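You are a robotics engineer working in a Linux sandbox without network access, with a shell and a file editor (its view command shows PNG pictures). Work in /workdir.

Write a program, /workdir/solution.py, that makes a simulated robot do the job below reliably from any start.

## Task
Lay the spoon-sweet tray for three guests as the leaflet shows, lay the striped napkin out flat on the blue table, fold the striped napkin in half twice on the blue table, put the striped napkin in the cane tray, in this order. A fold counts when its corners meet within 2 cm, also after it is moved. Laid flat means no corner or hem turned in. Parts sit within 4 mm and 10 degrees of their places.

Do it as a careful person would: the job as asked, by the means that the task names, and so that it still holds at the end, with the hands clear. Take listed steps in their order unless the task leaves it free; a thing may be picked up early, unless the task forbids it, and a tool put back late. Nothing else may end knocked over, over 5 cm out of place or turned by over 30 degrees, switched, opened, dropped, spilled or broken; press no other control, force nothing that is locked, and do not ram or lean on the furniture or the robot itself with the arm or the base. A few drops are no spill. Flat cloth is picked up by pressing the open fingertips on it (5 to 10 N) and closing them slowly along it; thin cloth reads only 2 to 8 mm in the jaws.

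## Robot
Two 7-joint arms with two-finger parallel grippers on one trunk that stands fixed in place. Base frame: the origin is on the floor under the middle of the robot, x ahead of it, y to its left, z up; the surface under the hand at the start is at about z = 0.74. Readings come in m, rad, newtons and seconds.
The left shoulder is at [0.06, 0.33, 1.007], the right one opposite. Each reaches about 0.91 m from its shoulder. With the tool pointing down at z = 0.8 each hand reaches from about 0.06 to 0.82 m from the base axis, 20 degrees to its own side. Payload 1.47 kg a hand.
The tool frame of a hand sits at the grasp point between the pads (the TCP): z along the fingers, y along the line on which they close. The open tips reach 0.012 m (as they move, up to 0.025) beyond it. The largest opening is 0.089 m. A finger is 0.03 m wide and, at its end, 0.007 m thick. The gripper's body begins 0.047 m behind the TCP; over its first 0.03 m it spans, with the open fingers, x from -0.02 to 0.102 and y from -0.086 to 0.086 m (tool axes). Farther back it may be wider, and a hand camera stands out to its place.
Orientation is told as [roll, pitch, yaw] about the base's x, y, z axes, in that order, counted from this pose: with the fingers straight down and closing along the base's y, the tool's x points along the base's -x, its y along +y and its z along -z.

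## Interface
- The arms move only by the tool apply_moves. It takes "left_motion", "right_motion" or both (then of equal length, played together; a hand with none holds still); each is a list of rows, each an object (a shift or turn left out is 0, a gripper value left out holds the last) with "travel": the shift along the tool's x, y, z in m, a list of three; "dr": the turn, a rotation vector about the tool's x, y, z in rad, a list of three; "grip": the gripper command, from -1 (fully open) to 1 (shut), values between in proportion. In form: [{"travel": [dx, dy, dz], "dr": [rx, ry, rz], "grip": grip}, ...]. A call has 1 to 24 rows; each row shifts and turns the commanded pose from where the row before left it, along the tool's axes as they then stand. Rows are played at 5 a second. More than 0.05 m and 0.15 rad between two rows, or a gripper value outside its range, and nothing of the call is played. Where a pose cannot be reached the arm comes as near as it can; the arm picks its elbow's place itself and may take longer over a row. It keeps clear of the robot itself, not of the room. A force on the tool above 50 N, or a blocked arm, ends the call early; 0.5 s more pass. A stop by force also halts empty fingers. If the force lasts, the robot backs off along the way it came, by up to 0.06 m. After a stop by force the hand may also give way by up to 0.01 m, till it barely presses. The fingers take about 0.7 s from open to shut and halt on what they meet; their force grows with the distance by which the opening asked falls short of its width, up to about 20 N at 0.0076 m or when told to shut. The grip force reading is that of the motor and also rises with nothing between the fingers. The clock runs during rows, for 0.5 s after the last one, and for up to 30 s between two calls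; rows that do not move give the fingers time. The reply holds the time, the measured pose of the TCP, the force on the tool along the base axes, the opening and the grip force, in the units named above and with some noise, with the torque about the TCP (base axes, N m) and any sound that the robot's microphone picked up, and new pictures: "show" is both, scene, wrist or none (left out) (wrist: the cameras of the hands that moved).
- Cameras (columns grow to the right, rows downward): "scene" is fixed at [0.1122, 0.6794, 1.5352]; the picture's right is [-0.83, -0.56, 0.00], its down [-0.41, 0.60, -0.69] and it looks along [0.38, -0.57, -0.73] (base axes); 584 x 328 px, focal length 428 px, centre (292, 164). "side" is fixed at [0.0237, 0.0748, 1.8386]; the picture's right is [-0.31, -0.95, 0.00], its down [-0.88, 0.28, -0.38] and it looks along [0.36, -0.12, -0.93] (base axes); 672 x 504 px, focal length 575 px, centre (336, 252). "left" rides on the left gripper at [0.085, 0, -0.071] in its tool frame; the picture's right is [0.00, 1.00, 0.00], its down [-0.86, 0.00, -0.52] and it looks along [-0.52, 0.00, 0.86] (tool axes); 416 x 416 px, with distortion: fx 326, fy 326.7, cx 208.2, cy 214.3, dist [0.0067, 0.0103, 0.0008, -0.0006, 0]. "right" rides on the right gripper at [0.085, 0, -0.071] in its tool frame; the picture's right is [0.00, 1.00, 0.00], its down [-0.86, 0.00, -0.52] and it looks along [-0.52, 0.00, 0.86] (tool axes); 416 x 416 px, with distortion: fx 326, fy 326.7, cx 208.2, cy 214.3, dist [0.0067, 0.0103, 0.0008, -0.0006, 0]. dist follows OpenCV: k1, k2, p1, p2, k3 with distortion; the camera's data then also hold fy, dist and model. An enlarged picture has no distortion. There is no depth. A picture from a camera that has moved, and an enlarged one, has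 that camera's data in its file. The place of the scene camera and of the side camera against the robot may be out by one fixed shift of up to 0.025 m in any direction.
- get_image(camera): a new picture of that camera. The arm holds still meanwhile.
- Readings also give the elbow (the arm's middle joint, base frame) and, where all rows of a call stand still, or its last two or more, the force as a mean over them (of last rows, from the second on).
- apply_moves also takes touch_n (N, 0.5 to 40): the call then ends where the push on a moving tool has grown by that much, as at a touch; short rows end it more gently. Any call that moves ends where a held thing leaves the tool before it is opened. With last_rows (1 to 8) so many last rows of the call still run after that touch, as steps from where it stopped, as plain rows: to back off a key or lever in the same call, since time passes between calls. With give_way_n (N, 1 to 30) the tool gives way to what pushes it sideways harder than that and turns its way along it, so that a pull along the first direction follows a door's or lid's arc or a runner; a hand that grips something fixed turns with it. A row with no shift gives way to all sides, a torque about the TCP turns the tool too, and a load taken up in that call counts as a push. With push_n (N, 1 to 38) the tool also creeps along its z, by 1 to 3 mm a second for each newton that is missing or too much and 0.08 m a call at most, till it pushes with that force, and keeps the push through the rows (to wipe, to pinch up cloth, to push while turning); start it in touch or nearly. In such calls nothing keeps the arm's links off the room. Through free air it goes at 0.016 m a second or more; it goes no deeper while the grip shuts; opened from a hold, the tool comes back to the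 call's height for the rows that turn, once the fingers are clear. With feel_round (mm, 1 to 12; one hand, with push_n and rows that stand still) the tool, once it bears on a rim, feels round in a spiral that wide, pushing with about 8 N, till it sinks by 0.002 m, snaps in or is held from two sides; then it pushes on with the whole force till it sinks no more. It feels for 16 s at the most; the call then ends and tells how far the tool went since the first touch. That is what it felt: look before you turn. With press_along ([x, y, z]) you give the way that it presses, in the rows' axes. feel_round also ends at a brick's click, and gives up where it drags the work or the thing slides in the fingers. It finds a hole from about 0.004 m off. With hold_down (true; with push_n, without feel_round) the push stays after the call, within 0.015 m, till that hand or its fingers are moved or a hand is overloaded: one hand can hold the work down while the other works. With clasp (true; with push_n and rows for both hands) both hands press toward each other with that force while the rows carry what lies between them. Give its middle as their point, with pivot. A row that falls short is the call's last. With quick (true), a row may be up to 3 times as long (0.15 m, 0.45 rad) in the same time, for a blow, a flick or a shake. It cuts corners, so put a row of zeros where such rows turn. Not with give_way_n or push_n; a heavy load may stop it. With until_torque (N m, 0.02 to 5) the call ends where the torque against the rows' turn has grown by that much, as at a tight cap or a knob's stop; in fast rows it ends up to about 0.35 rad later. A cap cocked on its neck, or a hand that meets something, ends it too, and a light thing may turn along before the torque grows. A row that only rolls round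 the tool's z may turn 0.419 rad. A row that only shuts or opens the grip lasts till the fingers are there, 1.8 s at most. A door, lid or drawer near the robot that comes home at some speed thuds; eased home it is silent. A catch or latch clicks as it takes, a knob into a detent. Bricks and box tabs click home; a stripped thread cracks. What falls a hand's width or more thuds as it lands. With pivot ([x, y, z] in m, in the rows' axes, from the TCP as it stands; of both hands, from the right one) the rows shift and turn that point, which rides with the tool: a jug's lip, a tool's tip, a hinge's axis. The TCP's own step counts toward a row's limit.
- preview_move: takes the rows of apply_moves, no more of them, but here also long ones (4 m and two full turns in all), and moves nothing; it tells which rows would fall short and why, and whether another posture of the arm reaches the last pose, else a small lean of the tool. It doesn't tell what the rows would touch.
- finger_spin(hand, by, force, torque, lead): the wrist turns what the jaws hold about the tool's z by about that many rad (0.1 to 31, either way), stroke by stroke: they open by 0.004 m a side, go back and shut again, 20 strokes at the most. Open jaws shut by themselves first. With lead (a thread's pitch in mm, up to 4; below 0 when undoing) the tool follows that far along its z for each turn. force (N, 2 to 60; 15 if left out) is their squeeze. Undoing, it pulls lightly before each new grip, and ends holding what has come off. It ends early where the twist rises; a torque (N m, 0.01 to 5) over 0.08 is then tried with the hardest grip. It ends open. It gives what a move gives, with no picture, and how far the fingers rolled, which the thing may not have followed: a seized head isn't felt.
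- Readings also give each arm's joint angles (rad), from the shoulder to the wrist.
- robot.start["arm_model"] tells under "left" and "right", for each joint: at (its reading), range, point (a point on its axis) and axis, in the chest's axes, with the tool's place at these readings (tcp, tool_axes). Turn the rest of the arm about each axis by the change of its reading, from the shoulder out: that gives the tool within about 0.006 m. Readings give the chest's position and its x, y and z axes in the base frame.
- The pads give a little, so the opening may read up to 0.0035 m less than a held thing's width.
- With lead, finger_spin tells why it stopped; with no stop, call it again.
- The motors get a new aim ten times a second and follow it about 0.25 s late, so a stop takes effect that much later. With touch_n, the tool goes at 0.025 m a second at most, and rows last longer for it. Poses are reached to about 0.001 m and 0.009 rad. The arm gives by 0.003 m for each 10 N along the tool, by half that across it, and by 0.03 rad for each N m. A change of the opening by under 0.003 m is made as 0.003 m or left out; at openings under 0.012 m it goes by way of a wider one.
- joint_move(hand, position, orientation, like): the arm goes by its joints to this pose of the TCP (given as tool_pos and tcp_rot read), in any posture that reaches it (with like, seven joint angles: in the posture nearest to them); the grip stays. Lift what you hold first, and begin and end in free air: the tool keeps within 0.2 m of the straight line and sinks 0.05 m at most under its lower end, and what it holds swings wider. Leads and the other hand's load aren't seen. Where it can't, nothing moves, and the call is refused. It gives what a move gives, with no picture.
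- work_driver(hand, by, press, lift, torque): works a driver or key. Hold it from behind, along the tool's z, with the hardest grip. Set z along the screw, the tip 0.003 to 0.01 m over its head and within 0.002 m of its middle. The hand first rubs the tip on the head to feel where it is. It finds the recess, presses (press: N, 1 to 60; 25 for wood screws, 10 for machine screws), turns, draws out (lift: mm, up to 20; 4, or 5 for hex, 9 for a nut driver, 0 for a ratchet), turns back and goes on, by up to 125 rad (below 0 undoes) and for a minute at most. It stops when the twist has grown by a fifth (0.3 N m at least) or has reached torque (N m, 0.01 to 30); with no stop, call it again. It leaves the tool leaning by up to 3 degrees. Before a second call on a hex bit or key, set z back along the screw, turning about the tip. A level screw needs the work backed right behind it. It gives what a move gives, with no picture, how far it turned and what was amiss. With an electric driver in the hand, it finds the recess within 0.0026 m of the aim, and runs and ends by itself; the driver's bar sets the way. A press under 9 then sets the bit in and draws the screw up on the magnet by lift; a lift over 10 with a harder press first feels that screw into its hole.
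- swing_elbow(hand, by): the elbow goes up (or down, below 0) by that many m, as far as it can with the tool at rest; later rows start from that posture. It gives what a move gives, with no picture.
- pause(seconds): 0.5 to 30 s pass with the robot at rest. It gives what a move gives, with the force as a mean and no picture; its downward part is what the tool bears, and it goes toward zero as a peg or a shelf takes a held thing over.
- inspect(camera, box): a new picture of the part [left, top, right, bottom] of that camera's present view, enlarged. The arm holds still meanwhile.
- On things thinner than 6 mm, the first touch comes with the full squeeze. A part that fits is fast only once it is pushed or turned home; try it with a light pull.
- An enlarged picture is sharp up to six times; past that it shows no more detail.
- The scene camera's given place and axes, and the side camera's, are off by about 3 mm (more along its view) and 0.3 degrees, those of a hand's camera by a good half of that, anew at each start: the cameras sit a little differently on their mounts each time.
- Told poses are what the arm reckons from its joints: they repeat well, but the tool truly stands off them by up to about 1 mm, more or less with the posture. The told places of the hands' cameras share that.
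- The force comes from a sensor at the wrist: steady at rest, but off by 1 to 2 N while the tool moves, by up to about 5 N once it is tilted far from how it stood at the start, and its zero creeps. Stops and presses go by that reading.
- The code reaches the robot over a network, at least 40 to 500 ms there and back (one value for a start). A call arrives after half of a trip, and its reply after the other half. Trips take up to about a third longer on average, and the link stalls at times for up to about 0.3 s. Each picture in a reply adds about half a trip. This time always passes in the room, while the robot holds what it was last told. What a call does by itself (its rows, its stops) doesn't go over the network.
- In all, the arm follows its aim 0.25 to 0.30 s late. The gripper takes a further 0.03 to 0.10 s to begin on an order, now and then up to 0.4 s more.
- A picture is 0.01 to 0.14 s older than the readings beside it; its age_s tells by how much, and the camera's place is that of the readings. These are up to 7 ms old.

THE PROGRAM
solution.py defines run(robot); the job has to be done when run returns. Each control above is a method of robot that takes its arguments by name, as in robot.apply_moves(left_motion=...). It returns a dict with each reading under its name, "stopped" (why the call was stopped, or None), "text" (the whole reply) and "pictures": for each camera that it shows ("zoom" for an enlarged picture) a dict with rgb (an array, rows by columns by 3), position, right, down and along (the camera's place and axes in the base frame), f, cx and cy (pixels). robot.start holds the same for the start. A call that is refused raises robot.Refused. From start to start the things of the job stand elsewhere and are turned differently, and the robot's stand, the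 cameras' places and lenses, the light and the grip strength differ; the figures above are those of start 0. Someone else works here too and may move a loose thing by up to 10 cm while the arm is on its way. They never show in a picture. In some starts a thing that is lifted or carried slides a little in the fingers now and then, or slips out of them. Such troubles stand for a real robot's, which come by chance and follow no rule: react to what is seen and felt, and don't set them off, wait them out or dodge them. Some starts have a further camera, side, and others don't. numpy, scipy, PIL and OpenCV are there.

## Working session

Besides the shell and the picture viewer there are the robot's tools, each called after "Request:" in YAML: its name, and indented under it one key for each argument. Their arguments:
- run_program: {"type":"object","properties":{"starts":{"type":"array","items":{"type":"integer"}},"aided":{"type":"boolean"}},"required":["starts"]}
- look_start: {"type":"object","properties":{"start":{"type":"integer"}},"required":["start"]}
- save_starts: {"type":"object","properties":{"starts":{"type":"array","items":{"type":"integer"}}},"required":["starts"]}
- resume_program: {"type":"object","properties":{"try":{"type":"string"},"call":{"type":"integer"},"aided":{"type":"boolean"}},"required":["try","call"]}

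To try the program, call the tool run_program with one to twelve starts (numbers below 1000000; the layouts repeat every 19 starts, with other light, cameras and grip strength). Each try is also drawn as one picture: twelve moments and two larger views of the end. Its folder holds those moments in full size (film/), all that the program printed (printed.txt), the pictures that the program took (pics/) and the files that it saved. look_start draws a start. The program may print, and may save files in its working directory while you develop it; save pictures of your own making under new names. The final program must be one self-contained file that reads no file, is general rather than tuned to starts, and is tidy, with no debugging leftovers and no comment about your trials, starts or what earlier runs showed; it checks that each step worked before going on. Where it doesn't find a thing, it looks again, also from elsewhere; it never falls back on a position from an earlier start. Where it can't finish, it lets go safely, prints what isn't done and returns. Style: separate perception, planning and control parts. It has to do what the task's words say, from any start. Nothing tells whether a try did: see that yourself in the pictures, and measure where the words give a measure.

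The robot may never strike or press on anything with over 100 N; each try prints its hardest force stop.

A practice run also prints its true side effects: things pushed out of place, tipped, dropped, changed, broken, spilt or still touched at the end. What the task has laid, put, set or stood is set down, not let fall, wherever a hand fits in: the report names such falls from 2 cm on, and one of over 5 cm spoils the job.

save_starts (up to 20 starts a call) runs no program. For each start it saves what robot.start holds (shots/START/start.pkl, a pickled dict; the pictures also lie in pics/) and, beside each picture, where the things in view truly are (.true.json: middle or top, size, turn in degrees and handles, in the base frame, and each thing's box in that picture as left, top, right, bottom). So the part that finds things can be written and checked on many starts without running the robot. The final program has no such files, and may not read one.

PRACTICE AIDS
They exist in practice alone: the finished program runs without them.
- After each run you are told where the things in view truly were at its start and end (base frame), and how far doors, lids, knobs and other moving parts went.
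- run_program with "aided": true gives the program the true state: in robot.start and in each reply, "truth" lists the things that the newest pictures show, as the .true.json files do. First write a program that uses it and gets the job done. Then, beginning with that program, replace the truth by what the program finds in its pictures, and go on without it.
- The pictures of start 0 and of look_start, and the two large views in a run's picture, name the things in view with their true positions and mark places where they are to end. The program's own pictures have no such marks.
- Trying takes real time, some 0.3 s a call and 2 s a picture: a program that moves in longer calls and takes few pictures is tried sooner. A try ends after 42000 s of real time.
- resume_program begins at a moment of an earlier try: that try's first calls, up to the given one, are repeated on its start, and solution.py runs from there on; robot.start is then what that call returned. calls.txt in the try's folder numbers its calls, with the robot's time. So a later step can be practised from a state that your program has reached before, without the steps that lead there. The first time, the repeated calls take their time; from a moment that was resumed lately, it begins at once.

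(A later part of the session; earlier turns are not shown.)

```bash
cd /workdir; cat dev/p2b_napkin.py; cat dev/p4_control.py; cat dev/xr.py; cat dev/xj.py; cat dev/debug.py
```

```text
NAPKIN_SIDE = 0.27
NAPKIN = Kind("napkin", (NAPKIN_SIDE / 2, NAPKIN_SIDE / 2), 0.0, 0.002, period=np.pi / 2)
SHORTEST_SIDES = np.array([(0.264, 0.264), (0.122, 0.255), (0.12, 0.12)])
LONGEST_SIDES = np.array([(0.29, 0.29), (0.15, 0.292), (0.152, 0.158)])
DEEPEST_FLAWS = (0.0068, 0.016, 0.016)
STRIPE_FROM_HEM = {True: 0.0445, False: 0.032}
REDNESS = np.array([1.0, -1.0, 0.0])


def is_cloth(colour):
    return colour @ WARMTH > 0.3


@dataclass
class Tip:
    """A place where the napkin's outline juts out: the way it points, the angle that the outline turns by,
    and how much it looks like one of the napkin's own corners."""
    xy: np.ndarray
    outward: np.ndarray
    turn: float
    likeness: float


@dataclass
class Flaw:
    """A place on the napkin's proper outline, and how far inside of it the cloth ends."""
    xy: np.ndarray
    outward: np.ndarray
    depth: float


class Cloth:
    """The napkin as views from above show it: the patch of warm colour on the table that has the most red in it."""

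    def __init__(self, views, grid, scene):
        self.grid = grid
        in_picture = colour_field(views, grid, 0.001, lambda colour: 1) > 0
        views = [view.without(scene.solids()) for view in views]
        warm = colour_field(views, grid, 0.001, is_cloth) * (scene.table.gap(grid.xy) < -0.002)
        self.red = colour_field(views, grid, 0.001, lambda colour: np.clip((colour @ REDNESS - 0.5) / 0.4, 0, 1))
        labels, count = ndimage.label(ndimage.binary_opening(warm > 0.5, iterations=2))
        reds = ndimage.sum_labels(self.red, labels, np.arange(1, count + 2))
        self.mask = ndimage.binary_fill_holes(labels == reds.argmax() + 1)
        self.share = self.mask.sum() * (grid.cell / NAPKIN_SIDE) ** 2
        self.found = self.share > 0.08
        self.whole = self.found and in_picture[ndimage.binary_dilation(self.mask, iterations=3)].all()
        self.inside = (ndimage.distance_transform_edt(self.mask) - ndimage.distance_transform_edt(~self.mask)) * grid.cell
        if self.found:
            self.centre = grid.xy[self.mask].mean(0)
            self.outline = grid.xy[self.mask & ~ndimage.binary_erosion(self.mask)]

    def box(self):
        return box_round(self.outline)

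    def corners(self):
        """The outline's four outermost points, counterclockwise."""
        ways = heading(self.box().yaw + (np.arange(4) + 0.5) * np.pi / 2)
        return self.outline[(self.outline @ ways).argmax(0)]

    def tips(self):
        """The places that stay outermost over a wide range of directions, counterclockwise."""
        ways = heading(np.arange(120) * np.pi / 60)
        outermost, tips = self.outline[(self.outline @ ways).argmax(0)], []
        close = np.linalg.norm(outermost[:, None] - outermost, axis=-1) < 0.008
        while close.sum(1).max() >= 8:
            group = close[close.sum(1).argmax()].copy()
            outward = unit(ways[:, group].sum(1))
            xy = self.outline[(self.outline @ outward).argmax()]
            tips.append(Tip(xy, outward, group.sum() * np.pi / 60, self.corner_likeness(xy)))
            close[group] = close[:, group] = False
        return sorted(tips, key=lambda tip: bearing(tip.outward))

    def corner_likeness(self, xy):
        """How well two hems at a right angle, with the first stripe at its proper distance, fit at a point."""
        spots = xy + patch((-0.002, 0, 0.002), (-0.002, 0, 0.002))
        angles, short, best = np.arange(0, 2 * np.pi, 0.06), np.linspace(0.003, 0.024, 6), 0.0
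        cloth, red = self.mask.astype(np.float32), self.red
        for red_hem, mirror in itertools.product((True, False), (1, -1)):
            stripe = STRIPE_FROM_HEM[red_hem]
            long = np.linspace(0.003, stripe + 0.005, 10)
            tests = [(1 - cloth, patch(short - 0.004, (-0.003, -0.007))), (1 - cloth, patch((-0.003, -0.007), long - 0.004)),
                     (cloth, patch(short, 0.002)), (cloth, patch(0.002, long)),
                     (cloth - red, patch(short[:4], np.linspace(0.008, stripe - 0.01, 4))),
                     (red, patch(short[:4], (stripe - 0.003, stripe + 0.003))),
                     (0.3 + 0.7 * red if red_hem else 1 - red, patch(short, 0.0015))]
            axes = np.stack([heading(angles).T, mirror * heading(angles + np.pi / 2).T], 1)
            shares = [self.grid.read(layer, spots[:, None, None] + points @ axes).mean(-1) for layer, points in tests]
            best = max(best, np.prod(shares, 0).max())
        return best

    def frame(self):
        """The points where straight lines along the four sides meet."""
        corners, lines = self.corners(), []
        for a, b in zip(corners, np.roll(corners, -1, 0)):
            along, across = ((self.outline - a) @ turn2(bearing(b - a))).T
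            on_side = (np.abs(along - dist(a, b) / 2) < 0.43 * dist(a, b) + 0.002) & (np.abs(across) < 0.05)
            along, across = np.append(along[on_side], (0, 1e-3 + dist(a, b))), np.append(across[on_side], (0, 0))
            slope, offset = 0.0, np.median(across)
            for _ in range(6):
                slope, offset = np.polyfit(along, across, 1, w=1 / np.hypot(1, (across - slope * along - offset) / 0.002))
            normal = turn2(bearing(b - a)) @ (-slope, 1)
            lines.append((*normal, normal @ a + offset))
        pairs = [np.array([lines[k - 1], lines[k]]) for k in range(4)]
        return np.array([np.linalg.lstsq(pair[:, :2], pair[:, 2], rcond=None)[0] for pair in pairs])

    def flaw(self):
        """The place where the napkin falls shortest of its frame."""
        frame = self.frame()
        spots = np.vstack(np.linspace(frame, np.roll(frame, 1, 0), 40))
        worst = spots[self.grid.read(self.inside, spots).argmin()]
        ranges = np.linalg.norm(self.outline - worst, axis=1)
        near = self.outline[ranges < 1.15 * ranges.min() + 1e-4].mean(0)
        return Flaw(worst, unit(unit(worst - near) + unit(worst - self.centre)), -self.grid.read(self.inside, worst))

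    def has_size(self, folds, slack=0.0):
        """Whether the sides are as long as those of the napkin folded so many times."""
        framed, outer = (np.sort(np.linalg.norm(four - np.roll(four, 1, 0), axis=1)) for four in (self.frame(), self.corners()))
        return ((framed > SHORTEST_SIDES[folds].repeat(2) - slack).all()
                and (np.maximum(framed, outer) < LONGEST_SIDES[folds].repeat(2) + slack).all())

    def lies_folded(self, folds, slack=0.0):
        """Whether the outline is that of the napkin folded so many times, with no corner or hem turned in."""
        return self.has_size(folds, slack) and self.flaw().depth < DEEPEST_FLAWS[folds] + slack

    def same_as(self, other):
        return other is not None and np.abs(other.grid.read(other.inside, self.outline)).mean() < 0.004

    def agrees_with(self, view, scene):
        """Whether a closer view still shows the napkin's edge where it was."""
        colour, seen = view.without(scene.solids()).sample(lifted(self.grid.xy, 0.001))
        band = seen & (np.abs(np.abs(self.inside) - 0.012) < 0.005) & (scene.table.gap(self.grid.xy) < -0.005)
        return band.sum() < 300 or (is_cloth(colour) == self.mask)[band].mean() > (0.85 if self.share > 0.9 else 0.72)


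def stripes_in(view, scene):
    """The smallest rectangle round the napkin's stripes near the cane tray, or None if none lie in that tray."""
    grid = Grid.around(scene.basket.xy, 0.16, 0.001)
    view = view.without([solid for solid in scene.solids() if solid is not scene.basket])
    red = grid.xy[ndimage.binary_opening(colour_field([view], grid, 0.01, lambda colour: colour @ REDNESS > 1.0) > 0.5, iterations=2)]
    if (scene.basket.gap(red) < -0.01).sum() > 200:
        return box_round(red)


def lies_stowed(stripes, basket):
    return (stripes is not None and basket.gap(stripes.corners()).max() < 0.0
            and 0.045 < min(stripes.kind.half) and abs(max(stripes.kind.half) - NAPKIN_SIDE / 4) < 0.011)

# ======================================================================================
# Control
# ======================================================================================

ROW_TIME = 0.2
ROWS_PER_CALL = 24
ROW_TURN = 0.14
STILL = {"travel": [0.0, 0.0, 0.0]}


def grip_command(opening):
    return float(np.clip(1 - 2 * opening / MAX_OPENING, -1, 1))


def row_between(a, b):
    return {"travel": (a.R.T @ (b.p - a.p)).tolist(), "dr": Rotation.from_matrix(a.R.T @ b.R).as_rotvec().tolist()}


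class Arms:
    """Moves the hands along straight stretches and keeps the newest readings."""

    def __init__(self, robot):
        self.robot = robot
        self.readings = robot.start

    def pose(self, hand):
        p = np.array(self.readings[hand + "_tool_pos"])
        R = Rotation.from_euler("xyz", self.readings[hand + "_tcp_rot"]).as_matrix() @ TOOL_DOWN
        last_joint = self.readings[hand + "_joint angles"][6] * (1 if hand == "left" else -1)
        return Pose.from_axes(p, R, bearing(p - 0.2 * R[:, 2] - SHOULDER[hand]) + np.pi + last_joint)

    def opening(self, hand):
        return self.readings[hand + "_width"]

    def squeeze(self, hand):
        return self.readings[hand + "_grip_force"]

    def force(self, hand):
        return np.array(self.readings[hand + "_ft_force"])

    def play(self, rows, **options):
        """Plays rows and tells how the call ended: done, touch, lost, short or blocked."""
        self.readings = self.robot.apply_moves(**{hand + "_motion": r for hand, r in rows.items()}, **options)
        stopped = self.readings["stopped"]
        if stopped:
            return "touch" if "as was asked" in stopped else "lost" if "held" in stopped else "blocked"
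        return "short" if "out of reach" in self.readings["text"] else "done"

    def rows(self, ways, speed, opening=None):
        """Rows of equal number that take each hand through its poses."""
        tracks = {hand: [self.pose(hand)] for hand in ways}
        for goals in zip(*ways.values()):
            goals = {hand: wound(hand, goal) for hand, goal in zip(ways, goals)}
            steps = 1
            for hand, b in goals.items():
                a = tracks[hand][-1]
                steps = max(steps, dist(a.p, b.p) / (speed * ROW_TIME),
                            (abs(b.yaw - a.yaw) + dist(a.lean, b.lean)) / ROW_TURN)
            steps = int(np.ceil(steps))
            for hand, b in goals.items():
                a = tracks[hand][-1]
                tracks[hand] += [a.mix(b, (i + 1) / steps) for i in range(steps)]
        grip = {} if opening is None else {"grip": grip_command(opening)}
        return {hand: [dict(row_between(a, b), **grip) for a, b in zip(track, track[1:])] for hand, track in tracks.items()}

    def follow(self, ways, speed=0.22, opening=None, **options):
        rows = self.rows(ways, speed, opening)
        count = len(next(iter(rows.values())))
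        for first in range(0, count, ROWS_PER_CALL):
            outcome = self.play({hand: r[first:first + ROWS_PER_CALL] for hand, r in rows.items()}, **options)
            if outcome != "done":
                return outcome
        return "done"

    def go(self, hand, *poses, **options):
        return self.follow({hand: poses}, **options)

    def settle(self, hand, pose, point=(0.0, 0.0, 0.0), tolerance=0.0004):
        """Takes out what the joints' friction leaves of a move, judged at a point that rides with the tool."""
        for _ in range(4):
            now = self.pose(hand)
            off = pose.p + pose.R @ point - now.p - now.R @ point
            if np.linalg.norm(off * [1, 1, 0.3]) < tolerance:
                break
            self.go(hand, now.at(now.p + off))

    def set_opening(self, hands, opening, rows=2, **options):
        """Opens or shuts the jaws evenly over a number of rows."""
        ramps = {hand: np.linspace(grip_command(self.opening(hand)), grip_command(opening), rows + 1)[1:]
                 for hand in hands}
        return self.play({hand: [{"grip": float(g)} for g in ramp] for hand, ramp in ramps.items()}, **options)

    def rest(self, seconds=0.5):
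        self.readings = self.robot.pause(seconds=seconds)

    def raise_elbow(self, hand):
        """Swings the elbow back over the line from shoulder to hand if it has drifted aside."""
        pose = self.pose(hand)
        ahead = unit((pose.p - 0.247 * pose.R[:, 2] - SHOULDER[hand])[:2])
        elbow = np.array(self.readings[hand + "_elbow"]) - SHOULDER[hand]
        if abs(ahead[0] * elbow[1] - ahead[1] * elbow[0]) > 0.06:
            try:
                self.readings = self.robot.swing_elbow(hand=hand, by=0.15)
            except self.robot.Refused:
                pass

    def unwind(self, hand):
        """Where the shoulder has wound up, brings it back with the hand staying where it is, high in free air."""
        joints, pose = list(self.readings[hand + "_joint angles"]), self.pose(hand)
        if abs(joints[2]) > 0.6:
            joints[:3] = -SIDE[hand] * bearing(arm_links(hand, pose)[0]), 0.0, 0.0
            joints[4] = 0.0
            try:
                self.readings = self.robot.joint_move(hand=hand, position=self.readings[hand + "_tool_pos"],
                                                      orientation=self.readings[hand + "_tcp_rot"], like=joints)
            except self.robot.Refused:
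                pass
            note('UNWIND', hand, self.readings[hand + "_joint angles"])

    def picture(self, hand):
        return self.robot.get_image(camera=hand)["pictures"][hand]


class Setback(Exception):
    """An attempt that failed in a way that another one may mend."""


def persist(complaint, step, *arguments, attempts=6):
    """Repeats a step after each setback, and gives up with the complaint in the end."""
    for _ in range(attempts):
        try:
            return step(*arguments)
        except Setback as setback:
            note('SETBACK', setback)
            reason = setback
    raise Trouble(f"{complaint}: {reason}")


class Bench:
    """The arms, their cameras and the scene: looking, and getting about."""

    def __init__(self, robot):
        self.arms, self.scene = Arms(robot), Scene()
        self.mounts = {hand: np.zeros(6) for hand in HANDS}
        self.tints = {hand: TABLE_TINT for hand in HANDS}
        self.calibrated = set()

    def look(self, hand):
        arms = self.arms
        view = View(arms.picture(hand), hand, arms.pose(hand), arms.opening(hand), self.mounts[hand], self.tints[hand])
        self.tints[hand] = view.tint
        return view

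    def travel(self, hand, goal, opening=None, load=np.zeros((0, 3)), solids=None):
        """Takes a hand, with the points of its load, over whatever stands in between."""
        start = self.arms.pose(hand)
        body = np.vstack([hand_points(self.arms.opening(hand) if opening is None else opening), load])
        route = plan_route(hand, start, goal, body, self.scene.solids() if solids is None else solids)
        if opening is not None and route[0].height > start.height + 0.005:
            self.arms.go(hand, route[0])
        outcome = self.arms.go(hand, *route, opening=opening)
        if outcome == "short":
            self.arms.raise_elbow(hand)
            outcome = self.arms.go(hand, *route[-2:])
        return outcome

    def park(self, hand):
        if dist(self.arms.pose(hand).p, PARKED[hand].p) > 0.02:
            self.travel(hand, PARKED[hand])
        self.arms.unwind(hand)

    def take_turn(self, hand):
        """Clears the table for one hand."""
        self.park(HANDS[hand == "left"])

    def survey(self):
        """Looks the whole table over with both hands, from other places again while something is missing."""
        arms = self.arms
        arms.follow({hand: [arms.pose(hand).at_height(0.36)] for hand in HANDS})
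        arms.follow({hand: [survey_pose(hand, SURVEY_SPOTS[hand][0], 0.1)] for hand in HANDS}, opening=MAX_OPENING)
        for shift, slant in ((0.0, 0.1), (0.06, -0.1)):
            views = []
            for hand in HANDS:
                arms.raise_elbow(hand)
                for spot in SURVEY_SPOTS[hand]:
                    arms.go(hand, survey_pose(hand, np.add(spot, shift), slant))
                    views.append(self.look(hand))
                arms.go(hand, PARKED[hand])
            if self.scene.survey(views):
                break
        note('survey', [(t.kind.name, t.xy, round(t.yaw, 2), round(getattr(t, 'match', 0), 2)) for t in self.scene.standing()])
        return views

    def calibrate(self, hand, tray):
        """Finds how a hand's camera truly sits, from views of a tray with the tool turned on the spot."""
        if hand in self.calibrated:
            return
        views = []
        for pose in calibration_poses(hand, tray, self.scene.solids()):
            self.travel(hand, pose, MAX_OPENING)
            view, before = self.look(hand), tray.xy
            if self.scene.refresh(view, tray):
                views = (views if dist(before, tray.xy) < 0.009 else []) + [view.without(self.scene.upright())]
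        if len(views) >= 3:
            found = fit(views, tray, (0.008, 0.004, 0.002, 0.002), mount=self.mounts[hand])
            tray.xy, tray.yaw = found.xy, found.yaw
            self.calibrated.add(hand)
            note('mount', hand, self.mounts[hand] * 1000, found.score)
import os, pickle
NAME = '221'
VS = [(0.039, 10, 0.014, 0.003), (0.039, 6, 0.014, 0.003), (0.046, 10, 0.02, 0.004)]
def restore(robot, name):
    B = Bench(robot); B.arms.rest(); f = '/workdir/dev/state_%s.pk' % name
    if os.path.exists(f):
        st = pickle.load(open(f, 'rb')); B.scene.napkin = st.pop('napkin')
        for k, v in st.items():
            kind = {'table': None, 'tray': TRAY, 'block': BLOCK, 'basket': BASKET, 'leaflet': LEAFLET}[k]
            setattr(B.scene, k, Thing(kind or Kind('table', v[2], 0, 0), v[0], v[1]))
    else:
        B.survey(); pickle.dump(dict({k: (t.xy, t.yaw, t.kind.half) for k in ('table', 'tray', 'block', 'basket', 'leaflet') for t in [getattr(B.scene, k)]}, napkin=B.scene.napkin), open(f, 'wb'))
    return B
def _truth(self, tag):
    r = self.arms.robot; A = self.arms
    tips = np.array([A.pose(h).p + TIP_LENGTH * A.pose(h).R[:, 2] for h in HANDS])
    r.get_image(camera='right')
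    t = [t for t in r.truth or [] if t['name'] == 'striped napkin']
    note('STAGE', tag, r.n, str(dict(tips=np.round(tips, 4).tolist(), C=t[0]['own_corners'] if t else None, w=[A.opening(h) for h in HANDS])))
VS = [(0.044, 8, (0.0, 0.25, 0.5, 0.75), 0.004, 0.04), (0.044, 8, (0.45,), 0.004, 0.04), (0.044, 8, (0.3, 0.65), 0.004, 0.04)]
def run(robot):
    V = ticket(); robot.tag = 'cloth'
    B = restore(robot, NAME); F = NapkinFolder(B); S = B.scene; A = B.arms
    F.site = plan_site(S.table, [s for s in S.solids() if s is not S.basket]); note('TRAY DONE')
    cloth = F.view(); w, push, steps, over, nip = VS[V]; note('VARIANT', VS[V])
    FOLD_STYLES[1] = style = Style(w, push, inset=0.008)
    carry = plan_fold(cloth, 1, F.site, S.table, S.solids())
    C = np.array([t for t in robot.truth if t['name'] == 'striped napkin'][0]['own_corners'])[:, :2].mean(0)
    oh, sp = sorted(HANDS, key=lambda h: dist(carry.pinches[h].xy, C))
    note('FOLD', carry.up[0], carry.down[-1], carry.margin); note('PINCH', 'l r', carry.margin, style)
    end, far = carry.start_pose(oh), carry.start_pose(sp)
    B.take_turn(oh); H = TIP_LENGTH + over
    for t in steps:
        pose = end.moved((far.xy - end.xy) * (1 - t) * 0.95)
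        if t == steps[0]:
            F.come_over(None, {oh: pose}, w); F.work_jaws({oh: np.zeros(2)}, 0.0, push, round(w / 0.005))
        else:
            A.go(oh, pose.at_height(H), speed=0.08); A.set_opening([oh], 0.0, rows=5)
        note('STEP', t, A.opening(oh), A.squeeze(oh)); _truth(F, 'P' if t == steps[0] else 'S')
        if t == steps[0]: A.go(oh, A.pose(oh).at_height(H), speed=0.03)
        A.set_opening([oh], nip, rows=2)
    A.go(oh, end.at_height(H), speed=0.08)
    B.travel(sp, far.at_height(0.1), nip); A.go(sp, far.at_height(0.05), speed=0.12); robot.get_image(camera=oh); note('SNAP', 'T', robot.n)
    A.go(sp, far.at_height(H), speed=0.06); A.set_opening(HANDS, 0.0, rows=6)
    _truth(F, 'S'); note('SQ', A.squeeze('left'), A.squeeze('right'))
    F.trace(carry, carry.up, 0.12); _truth(F, 'H')
    F.trace(carry, carry.down, 0.12); _truth(F, 'std')
    F.release(carry); F.view()

import random
LIMIT = 75 * 60
def _truth(self, tag):
    r = self.arms.robot; A = self.arms
    tips = np.array([A.pose(h).p + TIP_LENGTH * A.pose(h).R[:, 2] for h in HANDS])
    r.get_image(camera='right')
    t = [t for t in r.truth or [] if t['name'] == 'striped napkin']
    note('STAGE', tag, r.n, str(dict(tips=np.round(tips, 4).tolist(), C=t[0]['own_corners'] if t else None, w=[A.opening(h) for h in HANDS])))
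def _fold(self, cloth, folds):
    carry = plan_fold(cloth, folds, self.wavy_hem, self.site, self.scene.table, self.scene.solids())
    if not carry or carry.margin < -0.008:
        note('NOFOLD', carry and carry.margin); self.spread(cloth); raise Setback("it lies out of reach")
    note('FOLD', carry.up[0], carry.down[-1], carry.margin, 'WAVY', round(float(np.sign(carry.down[-1].tilt) * self.wavy_hem @ heading(carry.up[0].yaw)), 2))
    (self.crease if folds else self.pinch_up)(cloth, carry)
    _truth(self, 'C')
    self.trace(carry, carry.up, 0.12)
    _truth(self, 'H')
    self.trace(carry, carry.down, 0.12)
    _truth(self, 'std')
    self.release(carry)
_spread = NapkinFolder.spread
def _sp(self, cloth):
    OPT['extra'] = random.choice((0.0, 0.008, 0.016)); note('OPT', 'extra=%g' % OPT['extra']); _spread(self, cloth)
NapkinFolder.spread = _sp
NapkinFolder.fold = _fold
_view = NapkinFolder.view
def _timed_view(self):
    if _time.time() - _T0 > LIMIT: raise Trouble('time')
    return _view(self)
NapkinFolder.view = _timed_view
def run(robot):
    random.seed(ticket()); OPT.update(rounds=90, again=True)
    B = Bench(robot); B.survey()
    try: TrayLayer(B).lay()
    except Trouble as t: note('TROUBLE', t)
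    note('TRAY DONE', robot.n); robot.tag = 'cloth'
    try: NapkinFolder(B).tidy_away()
    except Trouble as t: note('TROUBLE', t)
    for hand in HANDS: B.park(hand)

# ---- debug wrapper (not in the final program)
import pickle as _pk, time as _time, builtins as _bi, traceback as _tb
_log = open('log.txt', 'w'); _T0 = _time.time()
def note(*a):
    if a and a[0] == 'HANG':
        if OPT.get('watch'):
            r = a[1]; A = Arms(r); A.readings = r.last; m = (A.pose('left').p + A.pose('right').p) / 2 - [0, 0, 0.14]; p = _SPY[0].start0
            d = m - p['position']; u = p['cx'] + p['f'] * (d @ p['right']) / (d @ p['along']); v = p['cy'] + p['f'] * (d @ p['down']) / (d @ p['along'])
            try: r.inspect(camera='scene', box=[int(max(u - 85, 0)), int(max(v - 85, 0)), int(min(u + 85, 584)), int(min(v + 85, 328))]); note('SNAP hang', r.n)
            except Exception as e: note(e)
        return
    if a and a[0] == 'CLOTH':
        c = a[1]; t = [t for t in _SPY[0].truth or [] if t['name'] == 'striped napkin']; C = np.array(t[0]['own_corners']) if t else None
        return note('SNAP view', a[2], 'share %.2f' % c.share, 'box', np.round(2000 * np.sort(c.box().kind.half)).astype(int), 'd', round(1000 * c.flaw().depth),
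                    *(['T', t[0]['lies_open'], [round(dist(C[i], C[j]) * 1000) for i, j in ((0, 1), (1, 2), (2, 3), (3, 0), (0, 2), (1, 3))], 'z', np.round((C[:, 2] - .74) * 1000).astype(int)] if t else []))
    with np.printoptions(precision=4, suppress=True, linewidth=200):
        _bi.print(*[round(x, 4) if isinstance(x, float) else x for x in a], file=_log); _log.flush()
Pose.__repr__ = lambda s: 'P(%.4f %.4f h%.4f y%.2f l%.2f,%.2f)' % (s.p[0], s.p[1], s.p[2]-TABLE_Z, s.yaw, *s.lean)
class Spy:
    def __init__(s, robot):
        s._r = robot; s.start = robot.start; s.Refused = robot.Refused; s.n = 0; s.last = robot.start; s.truth = robot.start.get('truth'); s.tag = ''; s.start0 = robot.start.get('pictures', {}).get('scene')
    def __getattr__(s, name):
        f = getattr(s._r, name)
        def call(**kw):
            rep = f(**kw); s.n += 1
            import sys
            fr = sys._getframe(1); chain = []
            while fr and len(chain) < 9: chain.append(fr.f_code.co_name); fr = fr.f_back
            chain = [c for c in chain if c not in ('play', 'follow', 'go', 'picture', 'run', '_run', '<module>', '_run_code', '_run_module_as_main','<listcomp>','<genexpr>')][:3]
            if 'time_s' in rep:
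                s.last = rep; A = Arms(s); A.readings = rep
                hs = [h for h in HANDS if h + '_motion' in kw or kw.get('hand') == h] or (list(HANDS) if name == 'pause' else [])
                ex = [l[:30]+'..'+l[-80:] if 'reach' in l else l[:75] for l in rep['text'].split('\n') if not l.startswith(('time_s','left_','right_','chest','left joints','right joints','stops so'))]
                ex = ['touch' if 'force on the tool changed' in e else e for e in ex]
                note('  #%d t%.0f/%.0f %s' % (s.n, rep['time_s'], _time.time()-_T0, '<'.join(chain)), *['%s %r F%s w%.4f g%.0f' % (h[0].upper(), A.pose(h), str(rep[h+'_ft_force']).replace(' ',''), rep[h+'_width'], rep[h+'_grip_force']) for h in hs], *ex)
            for k, p in rep.get('pictures', {}).items():
                s.truth = rep.get('truth')
                _pk.dump(dict(p, truth=rep.get('truth'), camera=kw.get('camera'), box=kw.get('box'), readings={a: b for a, b in s.last.items() if a.startswith(('left_', 'right_', 'time'))}, chain=chain), open('c%03d.pkl' % s.n, 'wb'))
                nap = [t for t in rep.get('truth') or [] if t['name'] == 'striped napkin']
                note('  #%d pic %s %s' % (s.n, kw.get('camera'), '<'.join(chain)), *([str(nap[0]['own_corners']).replace(' ',''), nap[0]['lies_open']] if nap and s.tag == 'cloth' else []))
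            return rep
        return call
_refresh = Scene.refresh
def _spy_refresh(self, view, thing, held=(), **kw):
    masked = view.without([o for o in (*self.upright(), *held) if o is not thing]); before = (thing.xy, thing.yaw)
    r = _refresh(self, view, thing, held, **kw)
    n = _SPY[0].n; _pk.dump(dict(n=n, kind=thing.kind.name, before=before, after=(thing.xy, thing.yaw), lift=thing.lift, clear=np.packbits(masked.clear), eye=view.eye, axes=view.axes, ok=r), open('f%03d_%s.pk' % (n, thing.kind.name[-4:]), 'wb'))
    return r
Scene.refresh = _spy_refresh
_align = Scene.align_tray
def _spy_align(self, view, landmark, held):
    masked = view.without([*self.upright(), held]); b = self.tray.xy; r = _align(self, view, landmark, held); n = _SPY[0].n
    _pk.dump(dict(n=n, kind=landmark.kind.name, radius=landmark.kind.radius, before=(landmark.xy, landmark.yaw), after=(landmark.xy + self.tray.xy - b, landmark.yaw), lift=0, clear=np.packbits(masked.clear), eye=view.eye, axes=view.axes, ok=r), open('f%03d_align.pk' % n, 'wb'))
    return r
Scene.align_tray = _spy_align
_SPY = []
_run = run
def run(robot):
    try:
        _SPY.append(Spy(robot)); return _run(_SPY[0])
    except Exception:
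        note(_tb.format_exc()); raise

Tip.__repr__ = lambda s: 'Tip(%.3f %.3f t%.1f l%.2f)' % (*s.xy, s.turn, s.likeness)
Line.__repr__ = lambda s: 'Line(%.3f %.3f y%.2f s%.3f h%.3f)' % (*s.middle, s.yaw, s.span, s.height)
def ticket():
    import os
    for i in range(100):
        try: os.close(os.open('/workdir/dev/tickets/%d' % i, os.O_CREAT | os.O_EXCL)); return i
        except FileExistsError: pass
def save(name, *things):
    _pk.dump(things, open(name, 'wb'))
```

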